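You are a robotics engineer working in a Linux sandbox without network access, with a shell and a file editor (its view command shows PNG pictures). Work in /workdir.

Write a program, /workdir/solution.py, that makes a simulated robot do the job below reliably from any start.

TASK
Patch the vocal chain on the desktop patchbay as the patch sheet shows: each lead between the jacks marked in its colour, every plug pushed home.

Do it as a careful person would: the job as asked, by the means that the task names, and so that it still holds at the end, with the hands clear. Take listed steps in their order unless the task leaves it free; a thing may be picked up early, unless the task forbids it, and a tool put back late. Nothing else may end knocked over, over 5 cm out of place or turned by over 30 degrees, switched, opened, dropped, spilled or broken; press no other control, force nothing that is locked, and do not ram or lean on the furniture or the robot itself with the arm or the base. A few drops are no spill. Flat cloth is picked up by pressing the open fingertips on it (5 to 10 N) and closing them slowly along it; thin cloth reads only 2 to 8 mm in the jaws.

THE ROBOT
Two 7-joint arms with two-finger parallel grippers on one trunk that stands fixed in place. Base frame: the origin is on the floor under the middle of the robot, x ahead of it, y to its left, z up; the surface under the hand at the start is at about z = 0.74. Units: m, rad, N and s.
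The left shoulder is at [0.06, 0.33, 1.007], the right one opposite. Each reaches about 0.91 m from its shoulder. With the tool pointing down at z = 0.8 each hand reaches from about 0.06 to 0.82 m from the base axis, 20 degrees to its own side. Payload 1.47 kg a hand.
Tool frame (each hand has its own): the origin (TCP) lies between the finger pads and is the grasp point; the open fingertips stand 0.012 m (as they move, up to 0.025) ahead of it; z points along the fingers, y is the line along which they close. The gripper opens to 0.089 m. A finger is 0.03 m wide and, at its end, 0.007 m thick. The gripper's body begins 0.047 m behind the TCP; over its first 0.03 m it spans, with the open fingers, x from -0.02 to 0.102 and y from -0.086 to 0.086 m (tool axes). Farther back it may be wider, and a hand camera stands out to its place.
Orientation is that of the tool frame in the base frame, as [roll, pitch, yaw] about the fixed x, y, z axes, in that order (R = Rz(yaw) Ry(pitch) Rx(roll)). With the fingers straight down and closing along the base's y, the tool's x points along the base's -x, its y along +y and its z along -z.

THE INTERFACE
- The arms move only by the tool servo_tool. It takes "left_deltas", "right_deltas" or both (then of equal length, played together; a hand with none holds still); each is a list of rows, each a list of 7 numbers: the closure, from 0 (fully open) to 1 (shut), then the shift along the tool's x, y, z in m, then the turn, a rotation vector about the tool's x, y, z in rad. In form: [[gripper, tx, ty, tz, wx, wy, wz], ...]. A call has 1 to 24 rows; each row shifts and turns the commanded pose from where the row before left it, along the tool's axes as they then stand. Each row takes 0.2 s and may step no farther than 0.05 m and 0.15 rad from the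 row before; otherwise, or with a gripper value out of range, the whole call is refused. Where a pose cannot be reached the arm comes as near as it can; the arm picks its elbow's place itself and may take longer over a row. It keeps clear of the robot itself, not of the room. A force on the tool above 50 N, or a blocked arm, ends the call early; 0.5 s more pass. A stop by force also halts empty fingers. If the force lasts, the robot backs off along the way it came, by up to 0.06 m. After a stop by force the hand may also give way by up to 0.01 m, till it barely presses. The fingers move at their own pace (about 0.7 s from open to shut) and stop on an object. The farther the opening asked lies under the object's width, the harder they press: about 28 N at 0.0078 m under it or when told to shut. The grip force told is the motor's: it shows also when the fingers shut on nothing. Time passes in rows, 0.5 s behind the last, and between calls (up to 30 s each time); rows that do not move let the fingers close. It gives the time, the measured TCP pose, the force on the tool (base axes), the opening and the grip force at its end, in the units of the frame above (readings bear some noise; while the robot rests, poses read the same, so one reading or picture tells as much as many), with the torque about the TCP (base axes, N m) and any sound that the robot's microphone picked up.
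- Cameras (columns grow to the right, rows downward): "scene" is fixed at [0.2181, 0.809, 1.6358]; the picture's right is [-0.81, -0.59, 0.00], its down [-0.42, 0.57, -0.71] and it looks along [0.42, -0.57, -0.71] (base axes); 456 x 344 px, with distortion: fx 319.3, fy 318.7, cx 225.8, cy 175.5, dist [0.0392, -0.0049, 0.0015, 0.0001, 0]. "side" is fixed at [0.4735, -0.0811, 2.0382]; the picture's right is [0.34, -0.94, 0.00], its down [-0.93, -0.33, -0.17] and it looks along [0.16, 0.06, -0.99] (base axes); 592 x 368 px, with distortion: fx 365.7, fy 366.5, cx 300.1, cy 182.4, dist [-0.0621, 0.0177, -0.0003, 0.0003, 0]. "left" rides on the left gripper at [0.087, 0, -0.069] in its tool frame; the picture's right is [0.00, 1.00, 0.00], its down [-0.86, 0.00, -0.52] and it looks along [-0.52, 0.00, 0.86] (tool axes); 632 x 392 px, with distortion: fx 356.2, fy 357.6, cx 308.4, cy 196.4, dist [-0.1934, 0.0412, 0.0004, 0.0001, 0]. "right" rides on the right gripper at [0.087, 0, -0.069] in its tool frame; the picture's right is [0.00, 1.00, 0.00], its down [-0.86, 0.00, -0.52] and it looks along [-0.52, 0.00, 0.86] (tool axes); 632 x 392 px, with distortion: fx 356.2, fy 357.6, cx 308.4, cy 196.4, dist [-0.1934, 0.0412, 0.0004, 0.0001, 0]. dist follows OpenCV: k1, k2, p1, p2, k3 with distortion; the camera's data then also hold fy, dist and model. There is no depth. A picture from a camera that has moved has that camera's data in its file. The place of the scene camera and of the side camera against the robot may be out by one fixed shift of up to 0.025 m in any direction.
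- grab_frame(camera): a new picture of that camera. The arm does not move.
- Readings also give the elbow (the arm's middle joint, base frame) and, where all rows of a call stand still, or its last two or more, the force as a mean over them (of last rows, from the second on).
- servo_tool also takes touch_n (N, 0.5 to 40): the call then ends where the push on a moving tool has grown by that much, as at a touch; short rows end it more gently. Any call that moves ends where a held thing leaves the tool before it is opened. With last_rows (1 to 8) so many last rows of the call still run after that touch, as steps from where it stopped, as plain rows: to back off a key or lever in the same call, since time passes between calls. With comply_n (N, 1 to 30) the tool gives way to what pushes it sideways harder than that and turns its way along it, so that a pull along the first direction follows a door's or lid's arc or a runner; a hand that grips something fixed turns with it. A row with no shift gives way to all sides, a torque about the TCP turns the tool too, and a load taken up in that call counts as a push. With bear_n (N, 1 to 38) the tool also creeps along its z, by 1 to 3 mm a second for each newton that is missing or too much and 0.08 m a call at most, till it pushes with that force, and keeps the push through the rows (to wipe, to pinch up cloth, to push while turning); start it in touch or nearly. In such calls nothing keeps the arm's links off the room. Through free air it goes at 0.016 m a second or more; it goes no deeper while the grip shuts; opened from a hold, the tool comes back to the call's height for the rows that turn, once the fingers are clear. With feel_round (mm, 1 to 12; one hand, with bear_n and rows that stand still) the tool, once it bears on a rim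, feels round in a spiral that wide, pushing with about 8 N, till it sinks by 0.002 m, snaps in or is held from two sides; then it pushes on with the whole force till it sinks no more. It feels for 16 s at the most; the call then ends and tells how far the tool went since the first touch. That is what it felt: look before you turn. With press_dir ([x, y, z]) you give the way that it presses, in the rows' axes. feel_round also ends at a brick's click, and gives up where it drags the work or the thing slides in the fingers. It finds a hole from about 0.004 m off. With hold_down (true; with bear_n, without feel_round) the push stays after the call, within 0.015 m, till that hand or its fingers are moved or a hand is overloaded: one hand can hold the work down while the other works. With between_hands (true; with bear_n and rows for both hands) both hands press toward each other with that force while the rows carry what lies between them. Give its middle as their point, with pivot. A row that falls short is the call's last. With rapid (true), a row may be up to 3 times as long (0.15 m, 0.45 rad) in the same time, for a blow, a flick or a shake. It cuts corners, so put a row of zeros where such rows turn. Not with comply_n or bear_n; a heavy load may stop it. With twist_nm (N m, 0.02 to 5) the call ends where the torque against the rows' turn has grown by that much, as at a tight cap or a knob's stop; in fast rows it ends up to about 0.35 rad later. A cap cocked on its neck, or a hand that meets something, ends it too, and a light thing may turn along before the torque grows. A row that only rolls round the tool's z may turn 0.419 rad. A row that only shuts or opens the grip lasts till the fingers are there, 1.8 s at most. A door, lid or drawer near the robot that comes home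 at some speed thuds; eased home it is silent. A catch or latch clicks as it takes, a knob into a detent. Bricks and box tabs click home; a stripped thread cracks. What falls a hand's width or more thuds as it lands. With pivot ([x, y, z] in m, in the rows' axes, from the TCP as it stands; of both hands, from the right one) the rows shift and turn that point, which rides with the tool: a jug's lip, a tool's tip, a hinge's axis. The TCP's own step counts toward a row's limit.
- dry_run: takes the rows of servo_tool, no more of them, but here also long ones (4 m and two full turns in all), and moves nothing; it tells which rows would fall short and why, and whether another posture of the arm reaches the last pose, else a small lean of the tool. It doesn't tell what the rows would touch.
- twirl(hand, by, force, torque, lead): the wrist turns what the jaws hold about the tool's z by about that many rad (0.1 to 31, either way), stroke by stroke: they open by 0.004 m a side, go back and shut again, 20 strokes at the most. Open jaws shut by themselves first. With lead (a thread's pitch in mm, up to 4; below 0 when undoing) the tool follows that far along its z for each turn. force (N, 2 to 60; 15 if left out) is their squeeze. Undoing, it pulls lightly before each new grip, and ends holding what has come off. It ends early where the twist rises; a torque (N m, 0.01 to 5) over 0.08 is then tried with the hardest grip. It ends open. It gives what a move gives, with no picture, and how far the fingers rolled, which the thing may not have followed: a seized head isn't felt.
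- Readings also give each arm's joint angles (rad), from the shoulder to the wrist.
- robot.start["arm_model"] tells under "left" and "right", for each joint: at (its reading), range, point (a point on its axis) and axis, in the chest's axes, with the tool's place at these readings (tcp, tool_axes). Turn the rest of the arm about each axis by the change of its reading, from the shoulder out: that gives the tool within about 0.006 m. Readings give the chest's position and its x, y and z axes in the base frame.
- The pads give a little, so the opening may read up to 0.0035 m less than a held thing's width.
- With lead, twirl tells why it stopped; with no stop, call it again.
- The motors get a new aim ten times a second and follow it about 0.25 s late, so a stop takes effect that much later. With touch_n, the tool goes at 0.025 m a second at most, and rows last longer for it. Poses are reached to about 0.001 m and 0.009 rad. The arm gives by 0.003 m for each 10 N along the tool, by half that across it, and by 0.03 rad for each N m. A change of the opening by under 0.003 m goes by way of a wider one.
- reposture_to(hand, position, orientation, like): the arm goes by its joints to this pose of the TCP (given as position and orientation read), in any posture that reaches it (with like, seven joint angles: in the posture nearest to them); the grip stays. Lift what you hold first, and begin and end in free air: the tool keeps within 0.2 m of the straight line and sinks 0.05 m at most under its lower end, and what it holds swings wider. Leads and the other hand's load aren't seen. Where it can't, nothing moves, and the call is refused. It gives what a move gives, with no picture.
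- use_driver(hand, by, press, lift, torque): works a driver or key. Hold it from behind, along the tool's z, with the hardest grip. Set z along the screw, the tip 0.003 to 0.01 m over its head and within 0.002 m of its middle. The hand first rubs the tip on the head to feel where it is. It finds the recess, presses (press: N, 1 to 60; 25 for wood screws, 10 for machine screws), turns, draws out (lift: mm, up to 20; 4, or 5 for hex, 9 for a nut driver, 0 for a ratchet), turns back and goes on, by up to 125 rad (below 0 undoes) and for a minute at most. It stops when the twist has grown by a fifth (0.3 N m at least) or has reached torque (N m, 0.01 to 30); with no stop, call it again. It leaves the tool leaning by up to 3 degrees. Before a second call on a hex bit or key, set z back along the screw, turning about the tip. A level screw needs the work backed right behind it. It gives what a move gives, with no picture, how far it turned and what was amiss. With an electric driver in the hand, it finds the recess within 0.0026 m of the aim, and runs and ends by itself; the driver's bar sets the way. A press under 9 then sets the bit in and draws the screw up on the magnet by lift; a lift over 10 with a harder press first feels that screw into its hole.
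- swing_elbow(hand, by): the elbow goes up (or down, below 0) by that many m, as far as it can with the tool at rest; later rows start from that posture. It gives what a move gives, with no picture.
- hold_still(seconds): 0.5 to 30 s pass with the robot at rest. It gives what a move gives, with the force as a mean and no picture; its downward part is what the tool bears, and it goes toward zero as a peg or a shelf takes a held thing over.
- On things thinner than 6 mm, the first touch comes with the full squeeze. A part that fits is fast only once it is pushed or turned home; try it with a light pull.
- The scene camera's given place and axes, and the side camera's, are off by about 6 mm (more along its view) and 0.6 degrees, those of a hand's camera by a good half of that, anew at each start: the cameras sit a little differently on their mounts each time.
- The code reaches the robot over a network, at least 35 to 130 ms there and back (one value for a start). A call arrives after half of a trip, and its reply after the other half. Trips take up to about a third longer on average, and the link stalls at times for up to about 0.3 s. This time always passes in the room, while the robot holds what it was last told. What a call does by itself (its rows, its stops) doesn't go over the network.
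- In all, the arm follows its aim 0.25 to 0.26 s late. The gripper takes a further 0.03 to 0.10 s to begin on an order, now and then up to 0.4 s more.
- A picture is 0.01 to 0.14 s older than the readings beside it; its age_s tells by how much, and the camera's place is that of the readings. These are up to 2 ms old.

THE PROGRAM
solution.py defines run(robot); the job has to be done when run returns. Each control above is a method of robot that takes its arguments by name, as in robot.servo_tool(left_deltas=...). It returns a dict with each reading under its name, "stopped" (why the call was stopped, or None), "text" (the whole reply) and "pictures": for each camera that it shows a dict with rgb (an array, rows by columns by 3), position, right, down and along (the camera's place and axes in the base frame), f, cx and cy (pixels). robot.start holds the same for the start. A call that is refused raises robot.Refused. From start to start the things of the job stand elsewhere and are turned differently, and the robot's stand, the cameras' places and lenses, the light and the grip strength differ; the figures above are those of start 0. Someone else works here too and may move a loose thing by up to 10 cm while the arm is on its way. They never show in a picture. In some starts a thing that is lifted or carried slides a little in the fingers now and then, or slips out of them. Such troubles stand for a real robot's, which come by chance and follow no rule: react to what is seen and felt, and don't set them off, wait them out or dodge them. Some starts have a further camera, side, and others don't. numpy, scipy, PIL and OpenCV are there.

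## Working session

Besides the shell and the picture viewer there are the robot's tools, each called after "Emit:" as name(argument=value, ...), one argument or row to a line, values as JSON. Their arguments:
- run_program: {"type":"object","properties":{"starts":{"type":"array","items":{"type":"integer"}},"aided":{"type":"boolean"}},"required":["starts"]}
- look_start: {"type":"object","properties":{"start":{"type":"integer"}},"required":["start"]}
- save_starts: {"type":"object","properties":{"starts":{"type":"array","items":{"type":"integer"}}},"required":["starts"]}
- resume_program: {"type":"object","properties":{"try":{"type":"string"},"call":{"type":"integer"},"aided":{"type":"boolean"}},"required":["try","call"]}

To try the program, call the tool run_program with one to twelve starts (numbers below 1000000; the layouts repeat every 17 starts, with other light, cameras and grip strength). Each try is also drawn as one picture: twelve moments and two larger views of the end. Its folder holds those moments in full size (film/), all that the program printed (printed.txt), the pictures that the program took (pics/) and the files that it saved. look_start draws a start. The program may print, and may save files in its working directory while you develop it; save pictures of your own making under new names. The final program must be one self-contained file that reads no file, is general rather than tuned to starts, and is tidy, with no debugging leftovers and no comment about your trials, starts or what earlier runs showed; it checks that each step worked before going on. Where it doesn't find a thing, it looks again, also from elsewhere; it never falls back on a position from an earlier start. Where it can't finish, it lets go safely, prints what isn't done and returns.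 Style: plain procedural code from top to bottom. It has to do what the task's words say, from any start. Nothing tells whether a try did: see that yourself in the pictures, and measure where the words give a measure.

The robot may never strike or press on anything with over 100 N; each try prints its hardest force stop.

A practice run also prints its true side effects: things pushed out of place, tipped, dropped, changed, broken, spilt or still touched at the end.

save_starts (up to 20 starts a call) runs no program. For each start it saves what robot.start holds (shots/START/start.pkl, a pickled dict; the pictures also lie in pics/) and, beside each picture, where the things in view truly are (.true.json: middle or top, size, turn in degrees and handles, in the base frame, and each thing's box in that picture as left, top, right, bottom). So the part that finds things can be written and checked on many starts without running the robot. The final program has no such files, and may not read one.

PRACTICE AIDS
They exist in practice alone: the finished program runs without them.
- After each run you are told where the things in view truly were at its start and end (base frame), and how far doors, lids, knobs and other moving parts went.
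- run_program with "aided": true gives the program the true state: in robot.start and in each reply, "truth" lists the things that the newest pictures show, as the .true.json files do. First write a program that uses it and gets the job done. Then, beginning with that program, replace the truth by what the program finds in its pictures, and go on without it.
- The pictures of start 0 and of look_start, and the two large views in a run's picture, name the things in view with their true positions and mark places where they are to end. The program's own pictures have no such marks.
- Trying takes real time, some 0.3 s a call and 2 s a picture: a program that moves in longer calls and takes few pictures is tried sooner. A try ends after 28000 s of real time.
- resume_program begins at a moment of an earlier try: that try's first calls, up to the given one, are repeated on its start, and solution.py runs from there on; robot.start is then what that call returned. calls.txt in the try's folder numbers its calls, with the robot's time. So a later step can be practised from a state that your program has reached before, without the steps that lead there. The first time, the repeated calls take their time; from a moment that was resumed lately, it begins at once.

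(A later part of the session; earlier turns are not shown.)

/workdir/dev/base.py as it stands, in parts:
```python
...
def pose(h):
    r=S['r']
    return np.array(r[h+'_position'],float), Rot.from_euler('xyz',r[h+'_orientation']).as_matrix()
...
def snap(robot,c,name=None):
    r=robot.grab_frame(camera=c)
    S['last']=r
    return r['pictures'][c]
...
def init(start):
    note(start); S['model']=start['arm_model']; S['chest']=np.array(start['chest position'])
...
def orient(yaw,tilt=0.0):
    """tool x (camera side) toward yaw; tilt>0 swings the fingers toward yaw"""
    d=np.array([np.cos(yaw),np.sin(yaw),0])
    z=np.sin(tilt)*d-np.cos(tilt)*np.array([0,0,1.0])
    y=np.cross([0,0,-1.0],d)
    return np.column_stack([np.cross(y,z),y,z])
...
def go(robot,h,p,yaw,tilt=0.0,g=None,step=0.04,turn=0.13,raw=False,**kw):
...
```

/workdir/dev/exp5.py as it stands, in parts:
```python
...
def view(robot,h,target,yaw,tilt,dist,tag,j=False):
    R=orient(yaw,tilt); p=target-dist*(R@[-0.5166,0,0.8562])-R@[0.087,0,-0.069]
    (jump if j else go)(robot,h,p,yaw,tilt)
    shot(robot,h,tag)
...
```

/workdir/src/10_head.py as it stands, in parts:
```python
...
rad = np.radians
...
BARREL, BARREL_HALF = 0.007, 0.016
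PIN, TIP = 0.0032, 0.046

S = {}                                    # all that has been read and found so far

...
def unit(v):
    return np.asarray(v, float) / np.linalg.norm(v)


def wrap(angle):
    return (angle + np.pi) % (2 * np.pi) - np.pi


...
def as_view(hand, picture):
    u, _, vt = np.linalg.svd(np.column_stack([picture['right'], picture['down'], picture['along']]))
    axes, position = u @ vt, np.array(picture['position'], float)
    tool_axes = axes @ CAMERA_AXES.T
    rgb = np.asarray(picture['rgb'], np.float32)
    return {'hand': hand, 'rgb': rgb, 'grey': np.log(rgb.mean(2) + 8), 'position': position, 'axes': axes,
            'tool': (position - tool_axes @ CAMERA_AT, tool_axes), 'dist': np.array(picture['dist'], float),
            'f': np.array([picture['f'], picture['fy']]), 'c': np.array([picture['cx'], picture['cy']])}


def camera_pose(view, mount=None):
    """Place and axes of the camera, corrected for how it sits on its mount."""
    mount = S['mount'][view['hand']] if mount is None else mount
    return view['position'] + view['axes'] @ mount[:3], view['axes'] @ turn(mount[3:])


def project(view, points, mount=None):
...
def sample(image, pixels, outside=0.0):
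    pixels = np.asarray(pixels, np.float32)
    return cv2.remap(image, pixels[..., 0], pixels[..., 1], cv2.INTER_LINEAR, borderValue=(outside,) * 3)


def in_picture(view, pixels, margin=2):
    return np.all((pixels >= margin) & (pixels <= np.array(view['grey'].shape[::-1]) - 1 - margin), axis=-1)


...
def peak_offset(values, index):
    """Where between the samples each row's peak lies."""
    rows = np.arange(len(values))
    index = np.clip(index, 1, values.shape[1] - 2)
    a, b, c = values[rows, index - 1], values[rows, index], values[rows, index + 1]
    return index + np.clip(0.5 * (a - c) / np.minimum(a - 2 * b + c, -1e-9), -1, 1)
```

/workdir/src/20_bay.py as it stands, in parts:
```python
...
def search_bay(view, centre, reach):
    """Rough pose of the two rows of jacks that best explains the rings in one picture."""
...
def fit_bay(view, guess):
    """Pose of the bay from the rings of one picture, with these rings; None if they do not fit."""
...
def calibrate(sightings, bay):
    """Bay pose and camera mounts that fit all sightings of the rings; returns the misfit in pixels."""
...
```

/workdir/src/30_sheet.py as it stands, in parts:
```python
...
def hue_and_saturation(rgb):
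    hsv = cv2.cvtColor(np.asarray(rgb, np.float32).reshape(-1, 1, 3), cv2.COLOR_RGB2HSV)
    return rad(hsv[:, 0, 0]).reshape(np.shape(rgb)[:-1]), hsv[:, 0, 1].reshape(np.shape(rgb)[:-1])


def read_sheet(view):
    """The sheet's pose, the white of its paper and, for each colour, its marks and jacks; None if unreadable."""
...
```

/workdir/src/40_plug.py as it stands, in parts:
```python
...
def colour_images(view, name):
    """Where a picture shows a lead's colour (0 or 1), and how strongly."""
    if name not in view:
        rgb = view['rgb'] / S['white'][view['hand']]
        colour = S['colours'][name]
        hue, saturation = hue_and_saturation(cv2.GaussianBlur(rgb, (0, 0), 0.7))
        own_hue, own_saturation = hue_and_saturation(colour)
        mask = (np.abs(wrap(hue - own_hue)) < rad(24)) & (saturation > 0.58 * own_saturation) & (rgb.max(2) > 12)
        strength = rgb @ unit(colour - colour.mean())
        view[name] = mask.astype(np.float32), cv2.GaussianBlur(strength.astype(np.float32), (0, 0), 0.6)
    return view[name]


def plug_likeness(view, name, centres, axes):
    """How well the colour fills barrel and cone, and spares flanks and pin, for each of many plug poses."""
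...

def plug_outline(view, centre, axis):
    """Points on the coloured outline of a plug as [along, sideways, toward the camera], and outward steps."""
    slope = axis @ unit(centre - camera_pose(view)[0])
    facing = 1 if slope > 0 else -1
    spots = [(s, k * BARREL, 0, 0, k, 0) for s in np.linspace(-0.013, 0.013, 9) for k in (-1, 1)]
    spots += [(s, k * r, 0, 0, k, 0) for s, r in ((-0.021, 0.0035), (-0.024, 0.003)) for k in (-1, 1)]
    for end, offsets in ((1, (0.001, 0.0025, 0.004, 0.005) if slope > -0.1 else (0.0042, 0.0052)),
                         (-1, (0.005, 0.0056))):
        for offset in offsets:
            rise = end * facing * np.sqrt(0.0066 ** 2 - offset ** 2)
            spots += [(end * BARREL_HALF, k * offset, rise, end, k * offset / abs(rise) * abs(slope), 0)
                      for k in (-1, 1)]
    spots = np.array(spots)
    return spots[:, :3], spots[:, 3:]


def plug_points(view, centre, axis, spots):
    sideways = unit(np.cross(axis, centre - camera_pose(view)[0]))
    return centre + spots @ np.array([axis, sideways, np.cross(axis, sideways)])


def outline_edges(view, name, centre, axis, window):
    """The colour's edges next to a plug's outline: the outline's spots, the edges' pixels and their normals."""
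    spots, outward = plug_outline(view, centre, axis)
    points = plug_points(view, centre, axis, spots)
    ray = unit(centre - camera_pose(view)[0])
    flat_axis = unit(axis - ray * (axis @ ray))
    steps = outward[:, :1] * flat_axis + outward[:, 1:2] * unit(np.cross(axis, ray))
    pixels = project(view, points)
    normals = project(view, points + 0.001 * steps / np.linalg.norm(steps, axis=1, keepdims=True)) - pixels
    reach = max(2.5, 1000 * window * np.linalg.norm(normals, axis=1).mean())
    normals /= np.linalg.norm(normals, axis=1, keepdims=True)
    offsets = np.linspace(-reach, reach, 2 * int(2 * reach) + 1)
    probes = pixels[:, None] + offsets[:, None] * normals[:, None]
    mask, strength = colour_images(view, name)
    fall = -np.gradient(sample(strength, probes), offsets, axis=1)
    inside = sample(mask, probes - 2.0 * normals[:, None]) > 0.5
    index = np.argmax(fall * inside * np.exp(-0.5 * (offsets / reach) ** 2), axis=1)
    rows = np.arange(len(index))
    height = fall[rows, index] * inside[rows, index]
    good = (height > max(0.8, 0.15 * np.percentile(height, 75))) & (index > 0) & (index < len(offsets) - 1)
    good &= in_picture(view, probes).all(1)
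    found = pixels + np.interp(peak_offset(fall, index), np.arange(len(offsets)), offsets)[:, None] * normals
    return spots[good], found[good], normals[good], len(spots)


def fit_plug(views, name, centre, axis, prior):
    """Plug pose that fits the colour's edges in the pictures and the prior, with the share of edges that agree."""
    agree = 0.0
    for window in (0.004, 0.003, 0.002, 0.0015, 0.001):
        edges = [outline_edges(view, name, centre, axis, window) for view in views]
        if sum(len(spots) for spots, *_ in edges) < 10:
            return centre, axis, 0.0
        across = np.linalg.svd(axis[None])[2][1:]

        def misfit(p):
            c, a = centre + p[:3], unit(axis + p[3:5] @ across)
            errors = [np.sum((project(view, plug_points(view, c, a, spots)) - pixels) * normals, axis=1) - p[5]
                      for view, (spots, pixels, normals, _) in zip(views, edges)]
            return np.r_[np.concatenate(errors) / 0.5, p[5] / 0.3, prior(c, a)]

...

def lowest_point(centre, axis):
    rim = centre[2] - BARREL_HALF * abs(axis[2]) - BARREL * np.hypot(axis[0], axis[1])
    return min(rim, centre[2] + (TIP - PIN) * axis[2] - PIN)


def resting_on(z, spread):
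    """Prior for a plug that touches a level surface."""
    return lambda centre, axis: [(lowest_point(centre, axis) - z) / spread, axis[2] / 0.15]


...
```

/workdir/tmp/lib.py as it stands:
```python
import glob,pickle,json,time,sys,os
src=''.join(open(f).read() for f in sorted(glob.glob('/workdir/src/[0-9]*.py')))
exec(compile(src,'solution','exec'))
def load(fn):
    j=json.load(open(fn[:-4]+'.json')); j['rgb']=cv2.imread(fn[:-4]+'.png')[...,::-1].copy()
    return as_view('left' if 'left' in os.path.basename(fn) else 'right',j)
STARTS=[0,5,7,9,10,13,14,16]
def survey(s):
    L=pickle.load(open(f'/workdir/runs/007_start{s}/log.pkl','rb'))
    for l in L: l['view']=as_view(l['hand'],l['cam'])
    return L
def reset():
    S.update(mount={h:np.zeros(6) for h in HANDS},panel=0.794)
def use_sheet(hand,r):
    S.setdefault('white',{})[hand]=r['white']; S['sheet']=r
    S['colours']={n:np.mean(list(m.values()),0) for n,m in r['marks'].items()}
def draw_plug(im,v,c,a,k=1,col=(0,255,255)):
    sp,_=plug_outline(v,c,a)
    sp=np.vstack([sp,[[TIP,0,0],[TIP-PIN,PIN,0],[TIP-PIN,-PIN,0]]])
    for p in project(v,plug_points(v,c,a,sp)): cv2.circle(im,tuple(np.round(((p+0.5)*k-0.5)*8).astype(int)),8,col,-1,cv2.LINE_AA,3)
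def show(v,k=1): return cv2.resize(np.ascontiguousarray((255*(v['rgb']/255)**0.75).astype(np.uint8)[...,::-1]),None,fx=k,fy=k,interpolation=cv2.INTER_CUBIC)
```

```bash
cd /workdir; python - <<'E'
s=open('/workdir/src/40_plug.py').read()
s=s.replace("(np.abs(wrap(hue - own_hue)) < rad(24)) & (saturation > 0.58 * own_saturation)","(np.abs(wrap(hue - own_hue)) < rad(22)) & (saturation > own_saturation - 0.27)")
s=s.replace("((-0.021, 0.0035), (-0.024, 0.003))","((-0.021, 0.0039), (-0.024, 0.0034))")
s=s.replace("p[5] / 0.3, prior","(p[5] - EDGE_BLEED) / 0.15, prior")
s=s.replace("    normals /= np.linalg.norm(normals, axis=1, keepdims=True)\n","    normals /= np.linalg.norm(normals, axis=1, keepdims=True) + 1e-9\n")
s+='''

def plug_between_fingers(view, name, expected=None, surface=None):
    """Centre and axis, in tool axes, of the plug in the jaws; None if it does not show there.

    It is looked for near the expected pose, if there is one, and may be known to rest on a surface."""
    origin, frame = view['tool']
    x, z, angle = (m.ravel() for m in np.meshgrid(np.arange(-0.03, 0.031, 0.002), np.arange(-0.006, 0.043, 0.003),
                                                  rad(np.arange(-30, 121, 10))))
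    centres = origin + np.column_stack([x, 0 * x, z]) @ frame.T
    axes = np.column_stack([np.sin(angle), 0 * x, np.cos(angle)]) @ frame.T
    score = plug_likeness(view, name, centres, axes)
    if expected is not None:
        near_centre, near_axis = origin + frame @ expected[0], frame @ expected[1]
        score -= 4 * np.linalg.norm(centres - near_centre, axis=1) + 0.2 * np.linalg.norm(axes - near_axis, axis=1)
    if surface is not None:
        score -= 10 * np.abs(centres[:, 2] - BARREL - surface) + 0.2 * np.abs(axes[:, 2])

    def prior(centre, axis):
        terms = [(centre - origin) @ frame[:, 1] / 0.002, axis @ frame[:, 1] / 0.1]
        if expected is not None:
            terms += [*(centre - near_centre) / 0.002, *(axis - near_axis) / 0.05]
        if surface is not None:
            terms += resting_on(surface, 0.0003)(centre, axis)
        return terms

    best = np.argmax(score)
    centre, axis, agree = fit_plug([view], name, centres[best], axes[best], prior)
    if agree < 0.55 or plug_likeness(view, name, centre[None], axis[None])[0] < 0.55:
        return None
    return (centre - origin) @ frame, axis @ frame
'''
open('/workdir/src/40_plug.py','w').write(s)
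s=open('/workdir/src/10_head.py').read()
s=s.replace('''PIN, TIP = 0.0032, 0.046
''','''PIN, TIP = 0.0032, 0.046
EDGE_BLEED = 0.7                          # pixels by which a colour's edge shows inside the true outline
''')
open('/workdir/src/10_head.py','w').write(s)
E
python tmp/t5.py | tail -22
cat > tmp/t7.py <<'E'
exec(open('/workdir/tmp/lib.py').read())
np.set_printoptions(precision=1,suppress=True,linewidth=160)
reset(); D='/workdir/runs/006_start3/pics/'
sights=[]
for f in sorted(glob.glob(D+'0[0-8]*_[lr]*.png')):
    v=load(f); sc,b=search_bay(v,(0.58,0),0.1)
    r=fit_bay(v,b) if sc>4 else None
    print(os.path.basename(f),round(float(sc),1),None if r is None else (len(r[1]),r[0]*[1000,1000,1000,57.3]))
    if r is not None and np.linalg.norm(r[0][:2]-[0.546,0.002])<0.01: sights.append((v,r[1],r[2])); bb=r[0]
S['bay'],S['mount'],rms=calibrate(sights,bb); print(S['bay']*1000,rms,{h:m*1000 for h,m in S['mount'].items()})
L=survey(0); r=read_sheet(L[0]['view']); use_sheet('left',r); use_sheet('right',r)
ims=[]
for n,fs in [('purple',['029_right','033_right','037_right','040_right','046_right']),('yellow',['126_right','131_right','135_right','138_right']),('green',['220_left','224_left','227_left','231_left','236_left']),('red',['308_left','313_left','316_left','320_left'])]:
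    ex=None
    for k,f in enumerate(fs):
        v=load(D+f+'.png'); t0=time.time(); onT=v['tool'][0][2]<0.79
        r=plug_between_fingers(v,n,None if onT else ex,0.74 if onT else None); dt=time.time()-t0
        r0=plug_between_fingers(v,n)
        im=show(v,2)
        if r is not None:
            if onT: ex=r
            o,F=v['tool']; draw_plug(im,v,o+F@r[0],F@r[1],2)
            print(n,f,'c',r[0]*1000,'ang %.1f'%np.degrees(np.arctan2(r[1][0],r[1][2])),'tip',(r[0]+TIP*r[1])*1000,'world',(o+F@(r[0]+0.01*r[1]))*1000,round(dt,2),'| free',None if r0 is None else ((r0[0]+TIP*r0[1])*1000,round(np.degrees(np.arctan2(r0[1][0],r0[1][2])),1)))
        else: print(n,f,None)
        ims.append(im[330:784,500:740])
ims+=[0*ims[0]]*(18-len(ims))
cv2.imwrite('/workdir/tmp/z.png',np.vstack([np.hstack(ims[:9]),np.hstack(ims[9:])]))
E
python tmp/t7.py; grep -n "^tip" runs/006_start3/printed.txt
```

```text
5 bay right purple extra [ 614.9 -456.1  760.6] 0.75 0.65
9 bay right purple extra [ 669.4 -502.5  766.6] 0.86 1.0
9 bay right purple extra [ 677.7 -472.1  762.1] 0.78 0.91
10 bay left red extra [622.7 427.4 766.6] 0.77 0.88
10 bay left green extra [623.4 582.9 749. ] 0.67 0.0
14 bay right purple extra [ 637.  -463.7  762.1] 0.81 0.88
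0.6015512943267822
tray 64 
 mean [ 0.2  0.3 -0.8  0.  -1.2 99.2 99.9] 
 sd   [0.7 0.6 1.3 1.1 5.9 1.1 0.5] 
 min  [-1.4 -1.6 -3.7 -2.4 -9.8 95.2 97.1] 
 max  [  2.2   1.6   1.9   3.2  17.1 100.  100. ]
plug 64 
 mean [ 0.6  0.  -0.5 -0.3  1.1 99.8 99.9] 
 sd   [0.7 0.6 0.9 1.  2.4 0.6 0.5] 
 min  [-1.4 -1.2 -2.2 -4.4 -8.8 96.  97.1] 
 max  [  2.2   1.5   2.    2.    5.4 100.  100. ]
both 64 
 mean [ 0.5  0.1 -0.4 -0.2  1.1 99.8 99.5] 
 sd   [0.6 0.5 0.7 0.6 3.1 0.6 1.8] 
 min  [-0.6 -1.  -1.9 -2.6 -5.9 96.  89.7] 
 max  [  2.1   1.3   0.8   1.4  11.6 100.  100. ]
000_left.png 12.0 (12, array([ 543.1,    3.4,  794. , -101.4]))
000_right.png 12.0 (12, array([ 545.2,    2. ,  794. , -100.9]))
017_right.png 5.0 (5, array([ 565.6,   92.3,  794. , -100.7]))
021_right.png 10.0 (9, array([ 546.8,    1.4,  794. , -101.2]))
023_right.png 3.0 None
026_right.png 2.4 None
029_right.png 2.5 None
030_left.png 11.3 None
033_right.png 2.6 None
037_right.png 11.4 (11, array([ 545.7,    1.1,  794. , -100.7]))
038_left.png 10.9 None
040_right.png 10.7 (9, array([ 545.8,   -0.4,  794. , -100.9]))
041_left.png 11.0 (3, array([ 544.7,   -1.2,  794. , -101.2]))
046_right.png 9.0 (4, array([ 546.5,    0.3,  794. , -100.9]))
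047_left.png 8.8 (4, array([ 544.4,   -1.2,  794. , -101.4]))
051_right.png 11.5 (12, array([ 546.2,    1.3,  794. , -100.7]))
052_left.png 10.4 None
059_right.png 1.5 None
061_right.png 1.7 None
069_left.png 10.6 (3, array([ 545.,   -1.,  794., -101.]))
071_right.png 2.8 None
073_right.png 3.6 None
074_left.png 10.3 None
078_right.png 3.1 None
082_right.png 9.5 (9, array([ 547.1,    2.3,  794. , -100.8]))
083_left.png 10.8 None
085_right.png 7.1 (7, array([ 538.5,  -43.3,  794. , -100.9]))
086_left.png 10.6 (3, array([ 544.3,   -1.6,  794. , -101.5]))
[  545.7     1.6   793.5 -1767.3] 0.45715760188078997 {'left': array([-1.5,  1.3,  2.9, -0.9, -1.6, -1.5]), 'right': array([ 1.8, -1.8,  1.8, -2.7, -4.3,  4.9])}
purple 029_right c [-8.3 -1.2 23.1] ang 34.5 tip [17.7 -0.9 61.1] world [361.3  75.1 748.8] 0.2 | free (array([17.6, -0.8, 61.2]), np.float64(34.9))
purple 033_right c [-7.8  0.  23.4] ang 31.9 tip [16.5  0.1 62.4] world [360.4  74.9 747.9] 0.13 | free (array([30.1,  0.6, 49.9]), np.float64(55.1))
purple 037_right c [-9.   0.1 23.8] ang 31.9 tip [15.4  0.8 62.9] world [484.   -9.7 864.5] 0.11 | free None
purple 040_right c [-9.6 -0.1 24.6] ang 31.6 tip [14.5  0.1 63.8] world [573.7 -26.7 845.3] 0.1 | free (array([13.3,  0.1, 64.6]), np.float64(30.3))
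purple 046_right c [-8.5 -0.1 23.4] ang 34.2 tip [17.4 -0.3 61.5] world [571.3 -26.2 803.2] 0.11 | free (array([29.5, -0. , 49.6]), np.float64(56.1))
yellow 126_right c [-7.8 -0.5 25.8] ang 30.0 tip [15.1 -0.1 65.6] world [372.8 117.8 746.9] 0.17 | free (array([30. ,  0.6, 51.8]), np.float64(56.4))
yellow 131_right c [-6.   0.3 22.3] ang 38.8 tip [22.8  1.3 58.2] world [373.7 117.3 750.6] 0.15 | free (array([29.7,  1.5, 52.8]), np.float64(49.7))
yellow 135_right c [-6.2  0.  22.3] ang 32.6 tip [18.6  0.7 61. ] world [488.6  36.3 865.3] 0.16 | free (array([16.4,  0.7, 62.7]), np.float64(30.3))
yellow 138_right c [-5.9  0.  21.9] ang 31.5 tip [18.1  0.7 61.1] world [576.5  19.1 843.9] 0.2 | free (array([15.9,  0.7, 62.8]), np.float64(29.2))
green 220_left c [-8.5 -1.8 23.6] ang 30.1 tip [14.6 -2.2 63.4] world [358.3  51.3 747. ] 0.14 | free (array([13.5, -2.1, 64. ]), np.float64(28.5))
green 224_left c [-7.2 -1.  24.4] ang 30.3 tip [16.1 -0.8 64.1] world [357.7  51.5 747. ] 0.15 | free (array([16.3, -0.8, 64.6]), np.float64(32.4))
green 227_left c [-7.2 -1.  23.6] ang 28.6 tip [14.8 -1.3 64. ] world [509.7 103.1 864.6] 0.12 | free None
green 231_left c [-7.7 -0.8 24.2] ang 30.3 tip [15.5 -0.7 63.9] world [588.8  63.3 844.1] 0.11 | free (array([28.9, -1.1, 52.7]), np.float64(50.7))
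green 236_left c [-8.1 -1.  19.4] ang 30.5 tip [15.3 -1.2 59.1] world [588.6  62.9 808.1] 0.13 | free (array([16.2, -1.1, 58.3]), np.float64(31.2))
red 308_left None
red 313_left None
red 316_left None
red 320_left None
25:tip [0.01422352 0.         0.06426578] 90
62:tip [0.00099122 0.         0.05284484] 55
104:tip [0.01467861 0.         0.06337781] 90
142:tip [0.00410683 0.         0.05517706] 59
184:tip [0.01533687 0.         0.06372205] 90
222:tip [0.02506319 0.         0.09078048] 82
266:tip [0.02250682 0.         0.064703  ] 93
304:tip [0.0327053  0.         0.03902636] 111
```

View /workdir/tmp/z.png

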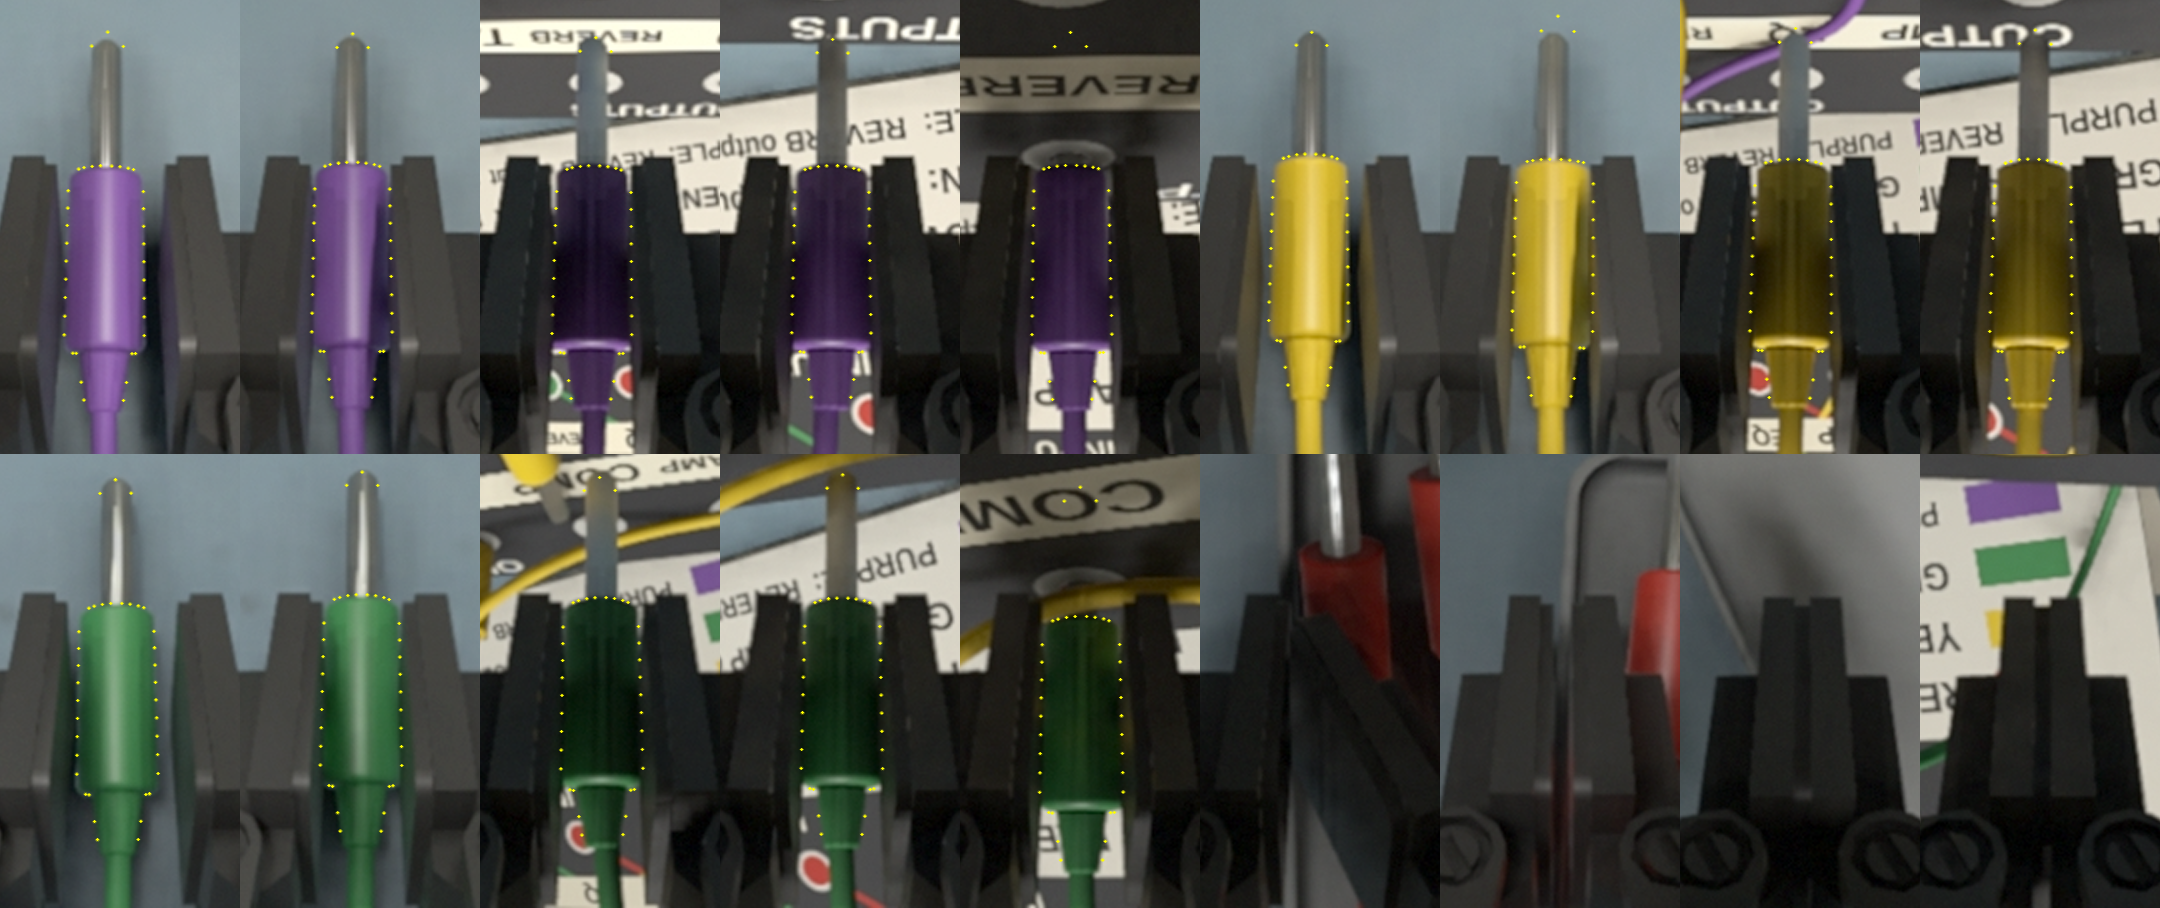

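```bash
cd /workdir; python - <<'E'
s=open('/workdir/src/40_plug.py').read()
a=s.index("def plug_outline"); b=s.index("def lowest_point")
s=s[:a]+'''def plug_points(view, centre, axis, spots):
    """Base coordinates of spots that are given as [along the plug, sideways, toward the camera]."""
    sideways = unit(np.cross(axis, centre - camera_pose(view)[0]))
    return centre + spots @ np.array([axis, sideways, np.cross(axis, sideways)])


def body_outline(slope):
    """Spots on the outline of barrel and cone, each with its outward direction [tipward, sideways].

    The slope is the cosine between the plug's axis and the line of sight."""
    spots = [(s, k * BARREL, 0, 0, k) for s in np.linspace(-0.013, 0.013, 9) for k in (-1, 1)]
    spots += [(s, k * r, 0, 0, k) for s, r in ((-0.021, 0.0039), (-0.024, 0.0034)) for k in (-1, 1)]
    front = (0.001, 0.0025, 0.004, 0.005) if slope > -0.1 else (0.0042, 0.0052)
    for end, offsets in ((1, front), (-1, (0.005, 0.0056))):
        for offset in offsets:
            rise = np.sqrt(0.0066 ** 2 - offset ** 2)
            spots += [(end * BARREL_HALF, k * offset, end * np.sign(slope) * rise, end, k * offset / rise * abs(slope))
                      for k in (-1, 1)]
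    return np.array(spots)


def pin_outline(slope):
    spots = [(s, k * PIN, 0, 0, k) for s in (0.03, 0.035, 0.04) for k in (-1, 1)]
    for a in rad([-30, -15, 0, 15, 30]):
        spots.append((TIP - PIN + PIN * np.cos(a) * np.sqrt(1 - slope ** 2), PIN * np.sin(a), PIN * np.cos(a) * slope,
                      np.cos(a), np.sin(a)))
    return np.array(spots)


def outline_edges(view, name, centre, axis, window, pin):
    """The edges next to the outline of a plug's body or pin: spots, edge pixels, normals, and how many were sought."""
    ray = unit(centre + pin * TIP * axis - camera_pose(view)[0])
    spots = (pin_outline if pin else body_outline)(axis @ ray)
    points = plug_points(view, centre, axis, spots[:, :3])
    steps = spots[:, 3:] @ np.array([unit(axis - ray * (axis @ ray)), unit(np.cross(axis, ray))])
    pixels = project(view, points)
    normals = project(view, points + 0.001 * steps / np.linalg.norm(steps, axis=1, keepdims=True)) - pixels
    reach = np.clip(1000 * window * np.linalg.norm(normals, axis=1).mean(), 2.5, 20)
    normals /= np.linalg.norm(normals, axis=1, keepdims=True) + 1e-9
    offsets = np.linspace(-reach, reach, 2 * int(2 * reach) + 1)
    probes = pixels[:, None] + offsets[:, None] * normals[:, None]
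    mask, strength = colour_images(view, name)
    if pin:
        shades = np.log(sample(view['soft'], probes) + 8)
        change = np.gradient(shades, offsets, axis=1)
        tint = change - change.mean(2, keepdims=True)
        edge = 60 * np.sqrt(change.mean(2) ** 2 + 4 * np.sum(tint ** 2, axis=2))
        allowed = (offsets > -0.5 * reach) | (spots[:, 3:4] > 0)
    else:
        edge = -np.gradient(sample(strength, probes), offsets, axis=1)
        allowed = sample(mask, probes - 2.0 * normals[:, None]) > 0.5
    index = np.argmax(edge * allowed * np.exp(-0.5 * (offsets / reach) ** 2), axis=1)
    height = (edge * allowed)[np.arange(len(index)), index]
    good = (height > max(0.8, 0.15 * np.percentile(height, 75))) & (index > 0) & (index < len(offsets) - 1)
    good &= in_picture(view, probes).all(1)
    shift = np.interp(peak_offset(edge, index), np.arange(len(offsets)), offsets) + (0 if pin else EDGE_BLEED)
    return spots[good, :3], (pixels + shift[:, None] * normals)[good], normals[good], len(spots)


def fit_plug(views, name, centre, axis, prior, with_pin=True):
    """Plug pose that fits the edges in the pictures and the prior, with the share of edges that agree."""
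    agree = 0.0
    for stage, window in enumerate((0.004, 0.003, 0.003, 0.002, 0.0015, 0.001)):
        parts = (False, True) if with_pin and stage > 1 else (False,)
        edges = [(view, *outline_edges(view, name, centre, axis, window, pin)) for view in views for pin in parts]
        count = sum(len(edge[1]) for edge in edges)
        if count < 10:
            return centre, axis, 0.0
        across = np.linalg.svd(axis[None])[2][1:]

        def misfit(p):
            c, a = centre + p[:3], unit(axis + p[3:5] @ across)
            errors = [np.sum((project(view, plug_points(view, c, a, spots)) - pixels) * normals, axis=1) - p[5]
                      for view, spots, pixels, normals, _ in edges]
            return np.r_[np.concatenate(errors) / 0.5, p[5] / 0.15, prior(c, a)]

        fit = least_squares(misfit, np.zeros(6), loss='soft_l1', x_scale=[0.001] * 3 + [0.03] * 2 + [1], ftol=1e-4)
        centre, axis = centre + fit.x[:3], unit(axis + fit.x[3:5] @ across)
        agree = np.sum(np.abs(fit.fun[:count]) < 2.5) / sum(edge[4] for edge in edges)
    return centre, axis, agree


'''+s[b:]
s=s.replace("def plug_between_fingers(view, name, expected=None, surface=None):","def plug_between_fingers(view, name, expected=None, surface=None, with_pin=True):")
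s=s.replace("fit_plug([view], name, centres[best], axes[best], prior)","fit_plug([view], name, centres[best], axes[best], prior, with_pin)")
s=s.replace("hue_and_saturation(cv2.GaussianBlur(rgb, (0, 0), 0.7))","hue_and_saturation(view['soft'] / S['white'][view['hand']])")
open('/workdir/src/40_plug.py','w').write(s)
s=open('/workdir/src/10_head.py').read()
s=s.replace("'grey': np.log(rgb.mean(2) + 8), 'position': position, 'axes': axes,\n            'tool'","'soft': cv2.GaussianBlur(rgb, (0, 0), 0.7),\n            'grey': np.log(rgb.mean(2) + 8), 'position': position, 'axes': axes,\n            'tool'")
open('/workdir/src/10_head.py','w').write(s)
s=open('/workdir/tmp/lib.py').read()
s=s.replace('''    sp,_=plug_outline(v,c,a)
    sp=np.vstack([sp,[[TIP,0,0],[TIP-PIN,PIN,0],[TIP-PIN,-PIN,0]]])
''','''    o=camera_pose(v)[0]; sp=np.vstack([body_outline(a@unit(c-o)),pin_outline(a@unit(c+TIP*a-o))])[:,:3]
''')
open('/workdir/tmp/lib.py','w').write(s)
E
python tmp/t5.py | tail -16; python tmp/t7.py | tail -19
```

```text
0.5701472759246826
tray 64 
 mean [ 0.2  0.2  1.1 -0.3  3.6 99.2 93. ] 
 sd   [ 0.7  0.6  1.6  1.9 10.9  1.1  4.8] 
 min  [ -1.1  -1.1  -1.8  -4.7 -16.6  95.2  82.9] 
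 max  [  2.5   1.5   5.8   5.   27.8 100.  100. ]
plug 64 
 mean [ 0.1 -0.1  0.7 -0.5  3.8 99.8 97.2] 
 sd   [1.1 1.1 1.9 2.9 6.8 0.6 2.7] 
 min  [ -3.6  -4.   -1.9  -9.7 -14.5  96.   91.1] 
 max  [  2.2   3.6   7.1   6.2  16.3 100.  100. ]
both 64 
 mean [ 0.3  0.1  0.  -0.3  3.1 99.8 93. ] 
 sd   [0.6 0.5 0.8 1.3 5.6 0.6 3.6] 
 min  [-0.8 -1.  -1.8 -4.  -5.5 96.  84.4] 
 max  [  2.    1.3   1.4   3.1  17.8 100.  100. ]
[  545.7     1.6   793.5 -1767.3] 0.45715760188078997 {'left': array([-1.5,  1.3,  2.9, -0.9, -1.6, -1.5]), 'right': array([ 1.8, -1.8,  1.8, -2.7, -4.3,  4.9])}
purple 029_right c [-9.1 -1.3 23.9] ang 29.8 tip [13.8 -1.2 63.8] world [361.2  75.4 746.9] 0.16 | free (array([13.6, -1.2, 64.1]), np.float64(30.0))
purple 033_right c [-8.1 -0.  23.7] ang 29.1 tip [14.3 -0.3 63.9] world [360.2  75.1 747. ] 0.1 | free (array([29.3,  0.3, 51.2]), np.float64(52.9))
purple 037_right c [-8.7  0.  23.7] ang 30.8 tip [14.8  0.3 63.2] world [483.9  -9.9 864.5] 0.1 | free None
purple 040_right c [-9.  -0.1 24. ] ang 30.7 tip [14.5  0.1 63.6] world [573.  -26.6 845.5] 0.11 | free (array([14.4, -0. , 63.8]), np.float64(31.2))
purple 046_right c [-8.9 -0.1 23.9] ang 30.9 tip [14.7 -0.7 63.4] world [572.5 -26.6 803. ] 0.11 | free (array([28.4,  0.3, 51.3]), np.float64(53.5))
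yellow 126_right c [-7.6 -0.5 25.5] ang 28.8 tip [14.5 -0.1 65.8] world [372.8 117.7 747. ] 0.12 | free (array([29.6,  0.6, 53.3]), np.float64(51.8))
yellow 131_right c [-7.5  0.2 24.1] ang 29.4 tip [15.2  0.3 64.1] world [373.4 118.2 746.8] 0.11 | free (array([29.8,  0.9, 52.8]), np.float64(49.0))
yellow 135_right c [-7. -0. 23.] ang 30.7 tip [16.5  0.7 62.6] world [490.  36. 865.] 0.1 | free (array([16.6,  0.7, 62.5]), np.float64(30.5))
yellow 138_right c [-6.  -0.  22.2] ang 29.4 tip [16.5  0.6 62.2] world [577.1  18.9 843.7] 0.11 | free (array([16.6,  0.6, 62.1]), np.float64(29.4))
green 220_left c [-8.3 -1.7 23.5] ang 29.3 tip [14.2 -2.  63.6] world [358.3  51.4 747.1] 0.11 | free (array([14.1, -2. , 63.7]), np.float64(29.4))
green 224_left c [-7.1 -1.  24.4] ang 29.9 tip [15.9 -0.7 64.2] world [357.7  51.6 747. ] 0.11 | free (array([15.4, -0.7, 65.1]), np.float64(30.6))
green 227_left c [-7.2 -1.  23.6] ang 30.8 tip [16.3 -1.2 63.1] world [509.4 103.3 864.7] 0.1 | free None
green 231_left c [-6.6 -0.9 22.9] ang 34.8 tip [19.6 -0.7 60.7] world [586.7  64.3 844.7] 0.11 | free (array([26.8, -1.6, 54.4]), np.float64(51.6))
green 236_left c [-8.9 -1.2 20.2] ang 29.0 tip [13.5 -2.2 60.4] world [589.6  62.  807.8] 0.11 | free (array([13.8, -2.4, 60.1]), np.float64(28.9))
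red 308_left None
red 313_left None
red 316_left None
red 320_left None
```

```bash
cd /workdir; cat > dev/exp6.py <<'E'
D=np.radians
LOG=[]
def run(robot):
    init(robot.start)
    print(robot.start['arm_model']['left']['range'])
    go(robot,'right',[0.45,-0.16,0.93],D(0),g=0.72)
    R=orient(D(-90),D(110)); p=np.array([0.45,0.25,1.05])-R@[0.087,0,-0.069]
    go(robot,'left',p,D(-90),D(110))
    for yaw,g in ((0,0.72),(90,0.72),(90,0.0)):
        go(robot,'right',[0.45,-0.16,0.93],D(yaw),g=g)
        robot.hold_still(seconds=0.5)
        LOG.append(dict(cam=snap(robot,'left'),pose=pose('right')))
    pickle.dump(LOG,open('log.pkl','wb'))
E
cat dev/base.py dev/exp6.py > solution.py
```

```text
(no output)
```

Emit:
run_program(
  starts=[3],
  aided=true,
)

```text
start 3: the program ran to its end; ended at 19 s after 12 calls; force stops 0; side effects: none; picture: runs/008_start3/film.png
truly, at the start (base frame, m): green patch lead middle [0.713, 0.526, 0.747]; green patch plug middle [0.608, 0.593, 0.751], turned -113.0 degrees; green patch plug middle [0.592, 0.556, 0.751], turned -114.0 degrees; red patch lead middle [0.68, 0.45, 0.747]; red patch plug middle [0.575, 0.518, 0.751], turned -113.0 degrees; red patch plug middle [0.559, 0.48, 0.751], turned -114.0 degrees; purple patch lead middle [0.777, -0.477, 0.747]; purple patch plug middle [0.659, -0.438, 0.751], turned -99.0 degrees; purple patch plug middle [0.652, -0.478, 0.751], turned -99.0 degrees; yellow patch lead middle [0.764, -0.558, 0.747]; yellow patch plug middle [0.646, -0.519, 0.751], turned -99.0 degrees; yellow patch plug middle [0.64, -0.559, 0.751], turned -99.0 degrees; desktop patchbay middle [0.546, 0.002, 0.767], turned -101.0 degrees
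truly, at the end (base frame, m): green patch lead middle [0.713, 0.526, 0.747]; green patch plug middle [0.608, 0.593, 0.751], turned -113.0 degrees; green patch plug middle [0.592, 0.556, 0.751], turned -114.0 degrees; red patch lead middle [0.68, 0.45, 0.747]; red patch plug middle [0.575, 0.518, 0.751], turned -113.0 degrees; red patch plug middle [0.559, 0.48, 0.751], turned -114.0 degrees; purple patch lead middle [0.777, -0.477, 0.747]; purple patch plug middle [0.659, -0.438, 0.751], turned -99.0 degrees; purple patch plug middle [0.652, -0.478, 0.751], turned -99.0 degrees; yellow patch lead middle [0.764, -0.558, 0.747]; yellow patch plug middle [0.646, -0.519, 0.751], turned -99.0 degrees; yellow patch plug middle [0.64, -0.559, 0.751], turned -99.0 degrees; desktop patchbay middle [0.546, 0.002, 0.767], turned -101.0 degrees; patch sheet middle [0.823, -0.075, 0.873], turned -82.0 degrees
[[-3.05433, 3.05433], [-2.02458, 2.05949], [-3.05433, 3.05433], [-0.05236, 3.15905], [-3.05433, 3.05433], [-1.65806, 3.10669], [-3.05433, 3.05433]]
right t 6.1 at [ 0.45   -0.1605  0.9294] err [ 0.  -0.5 -0.6] rot 0.003 F [0.5, 0.1, 0.4] w 0.025 q [0.958, -0.119, -0.534, 2.265, -0.072, 0.981, 0.464]
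left t 10.7 at [0.4504 0.1557 0.992 ] err [0.4 0.3 0.2] rot 0.005 F [0.3, 0.5, -1.2] w 0.0888 q [0.194, 0.433, -0.435, 2.344, 1.597, 2.133, -2.716]
right t 11.5 at [ 0.4503 -0.1604  0.9298] err [ 0.3 -0.4 -0.2] rot 0.006 F [-0.5, -0.1, 0.2] w 0.025 q [0.956, -0.119, -0.532, 2.265, -0.077, 0.981, 0.475]
right t 15.8 at [ 0.4502 -0.1597  0.9297] err [ 0.2  0.3 -0.3] rot 0.004 F [-0.2, 0.0, -0.6] w 0.025 q [1.108, -0.129, -0.677, 2.264, -0.099, 0.984, -1.084]
right t 17.8 at [ 0.4504 -0.1595  0.931 ] err [0.4 0.5 1. ] rot 0.002 F [-0.2, 0.0, 0.0] w 0.0888 q [1.107, -0.133, -0.675, 2.262, -0.099, 0.986, -1.08]
```

```bash
cd /workdir; cat > tmp/t8.py <<'E'
exec(open('/workdir/tmp/lib.py').read())
reset(); L=pickle.load(open('runs/008_start3/log.pkl','rb')); ims=[]
for k,l in enumerate(L):
    v=as_view('left',l['cam']); p,R=l['pose']
    A,Z=np.meshgrid(np.arange(-0.14,0.14,0.0005),np.arange(-0.36,0.06,0.0005))
    P=p+A[...,None]*R[:,0 if k==0 else 1]+Z[...,None]*R[:,2]
    im=(255*(sample(v['rgb'],project(v,P))/255)**0.6).astype(np.uint8)[...,::-1].copy()
    for a in np.arange(-0.12,0.13,0.04):
        x=int(round((a+0.14)/0.0005)); cv2.line(im,(x,0),(x,839),(0,255,255),1); cv2.putText(im,'%d'%round(a*1000),(x+2,830),0,0.45,(0,0,255))
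    for z in np.arange(-0.32,0.05,0.04):
        y=int(round((z+0.36)/0.0005)); cv2.line(im,(0,y),(559,y),(0,255,255),1); cv2.putText(im,'%d'%round(z*1000),(2,y-2),0,0.45,(0,0,255))
    ims.append(im)
cv2.imwrite('tmp/z.png',np.hstack(ims))
E
python tmp/t8.py
```

```text
(no output)
```

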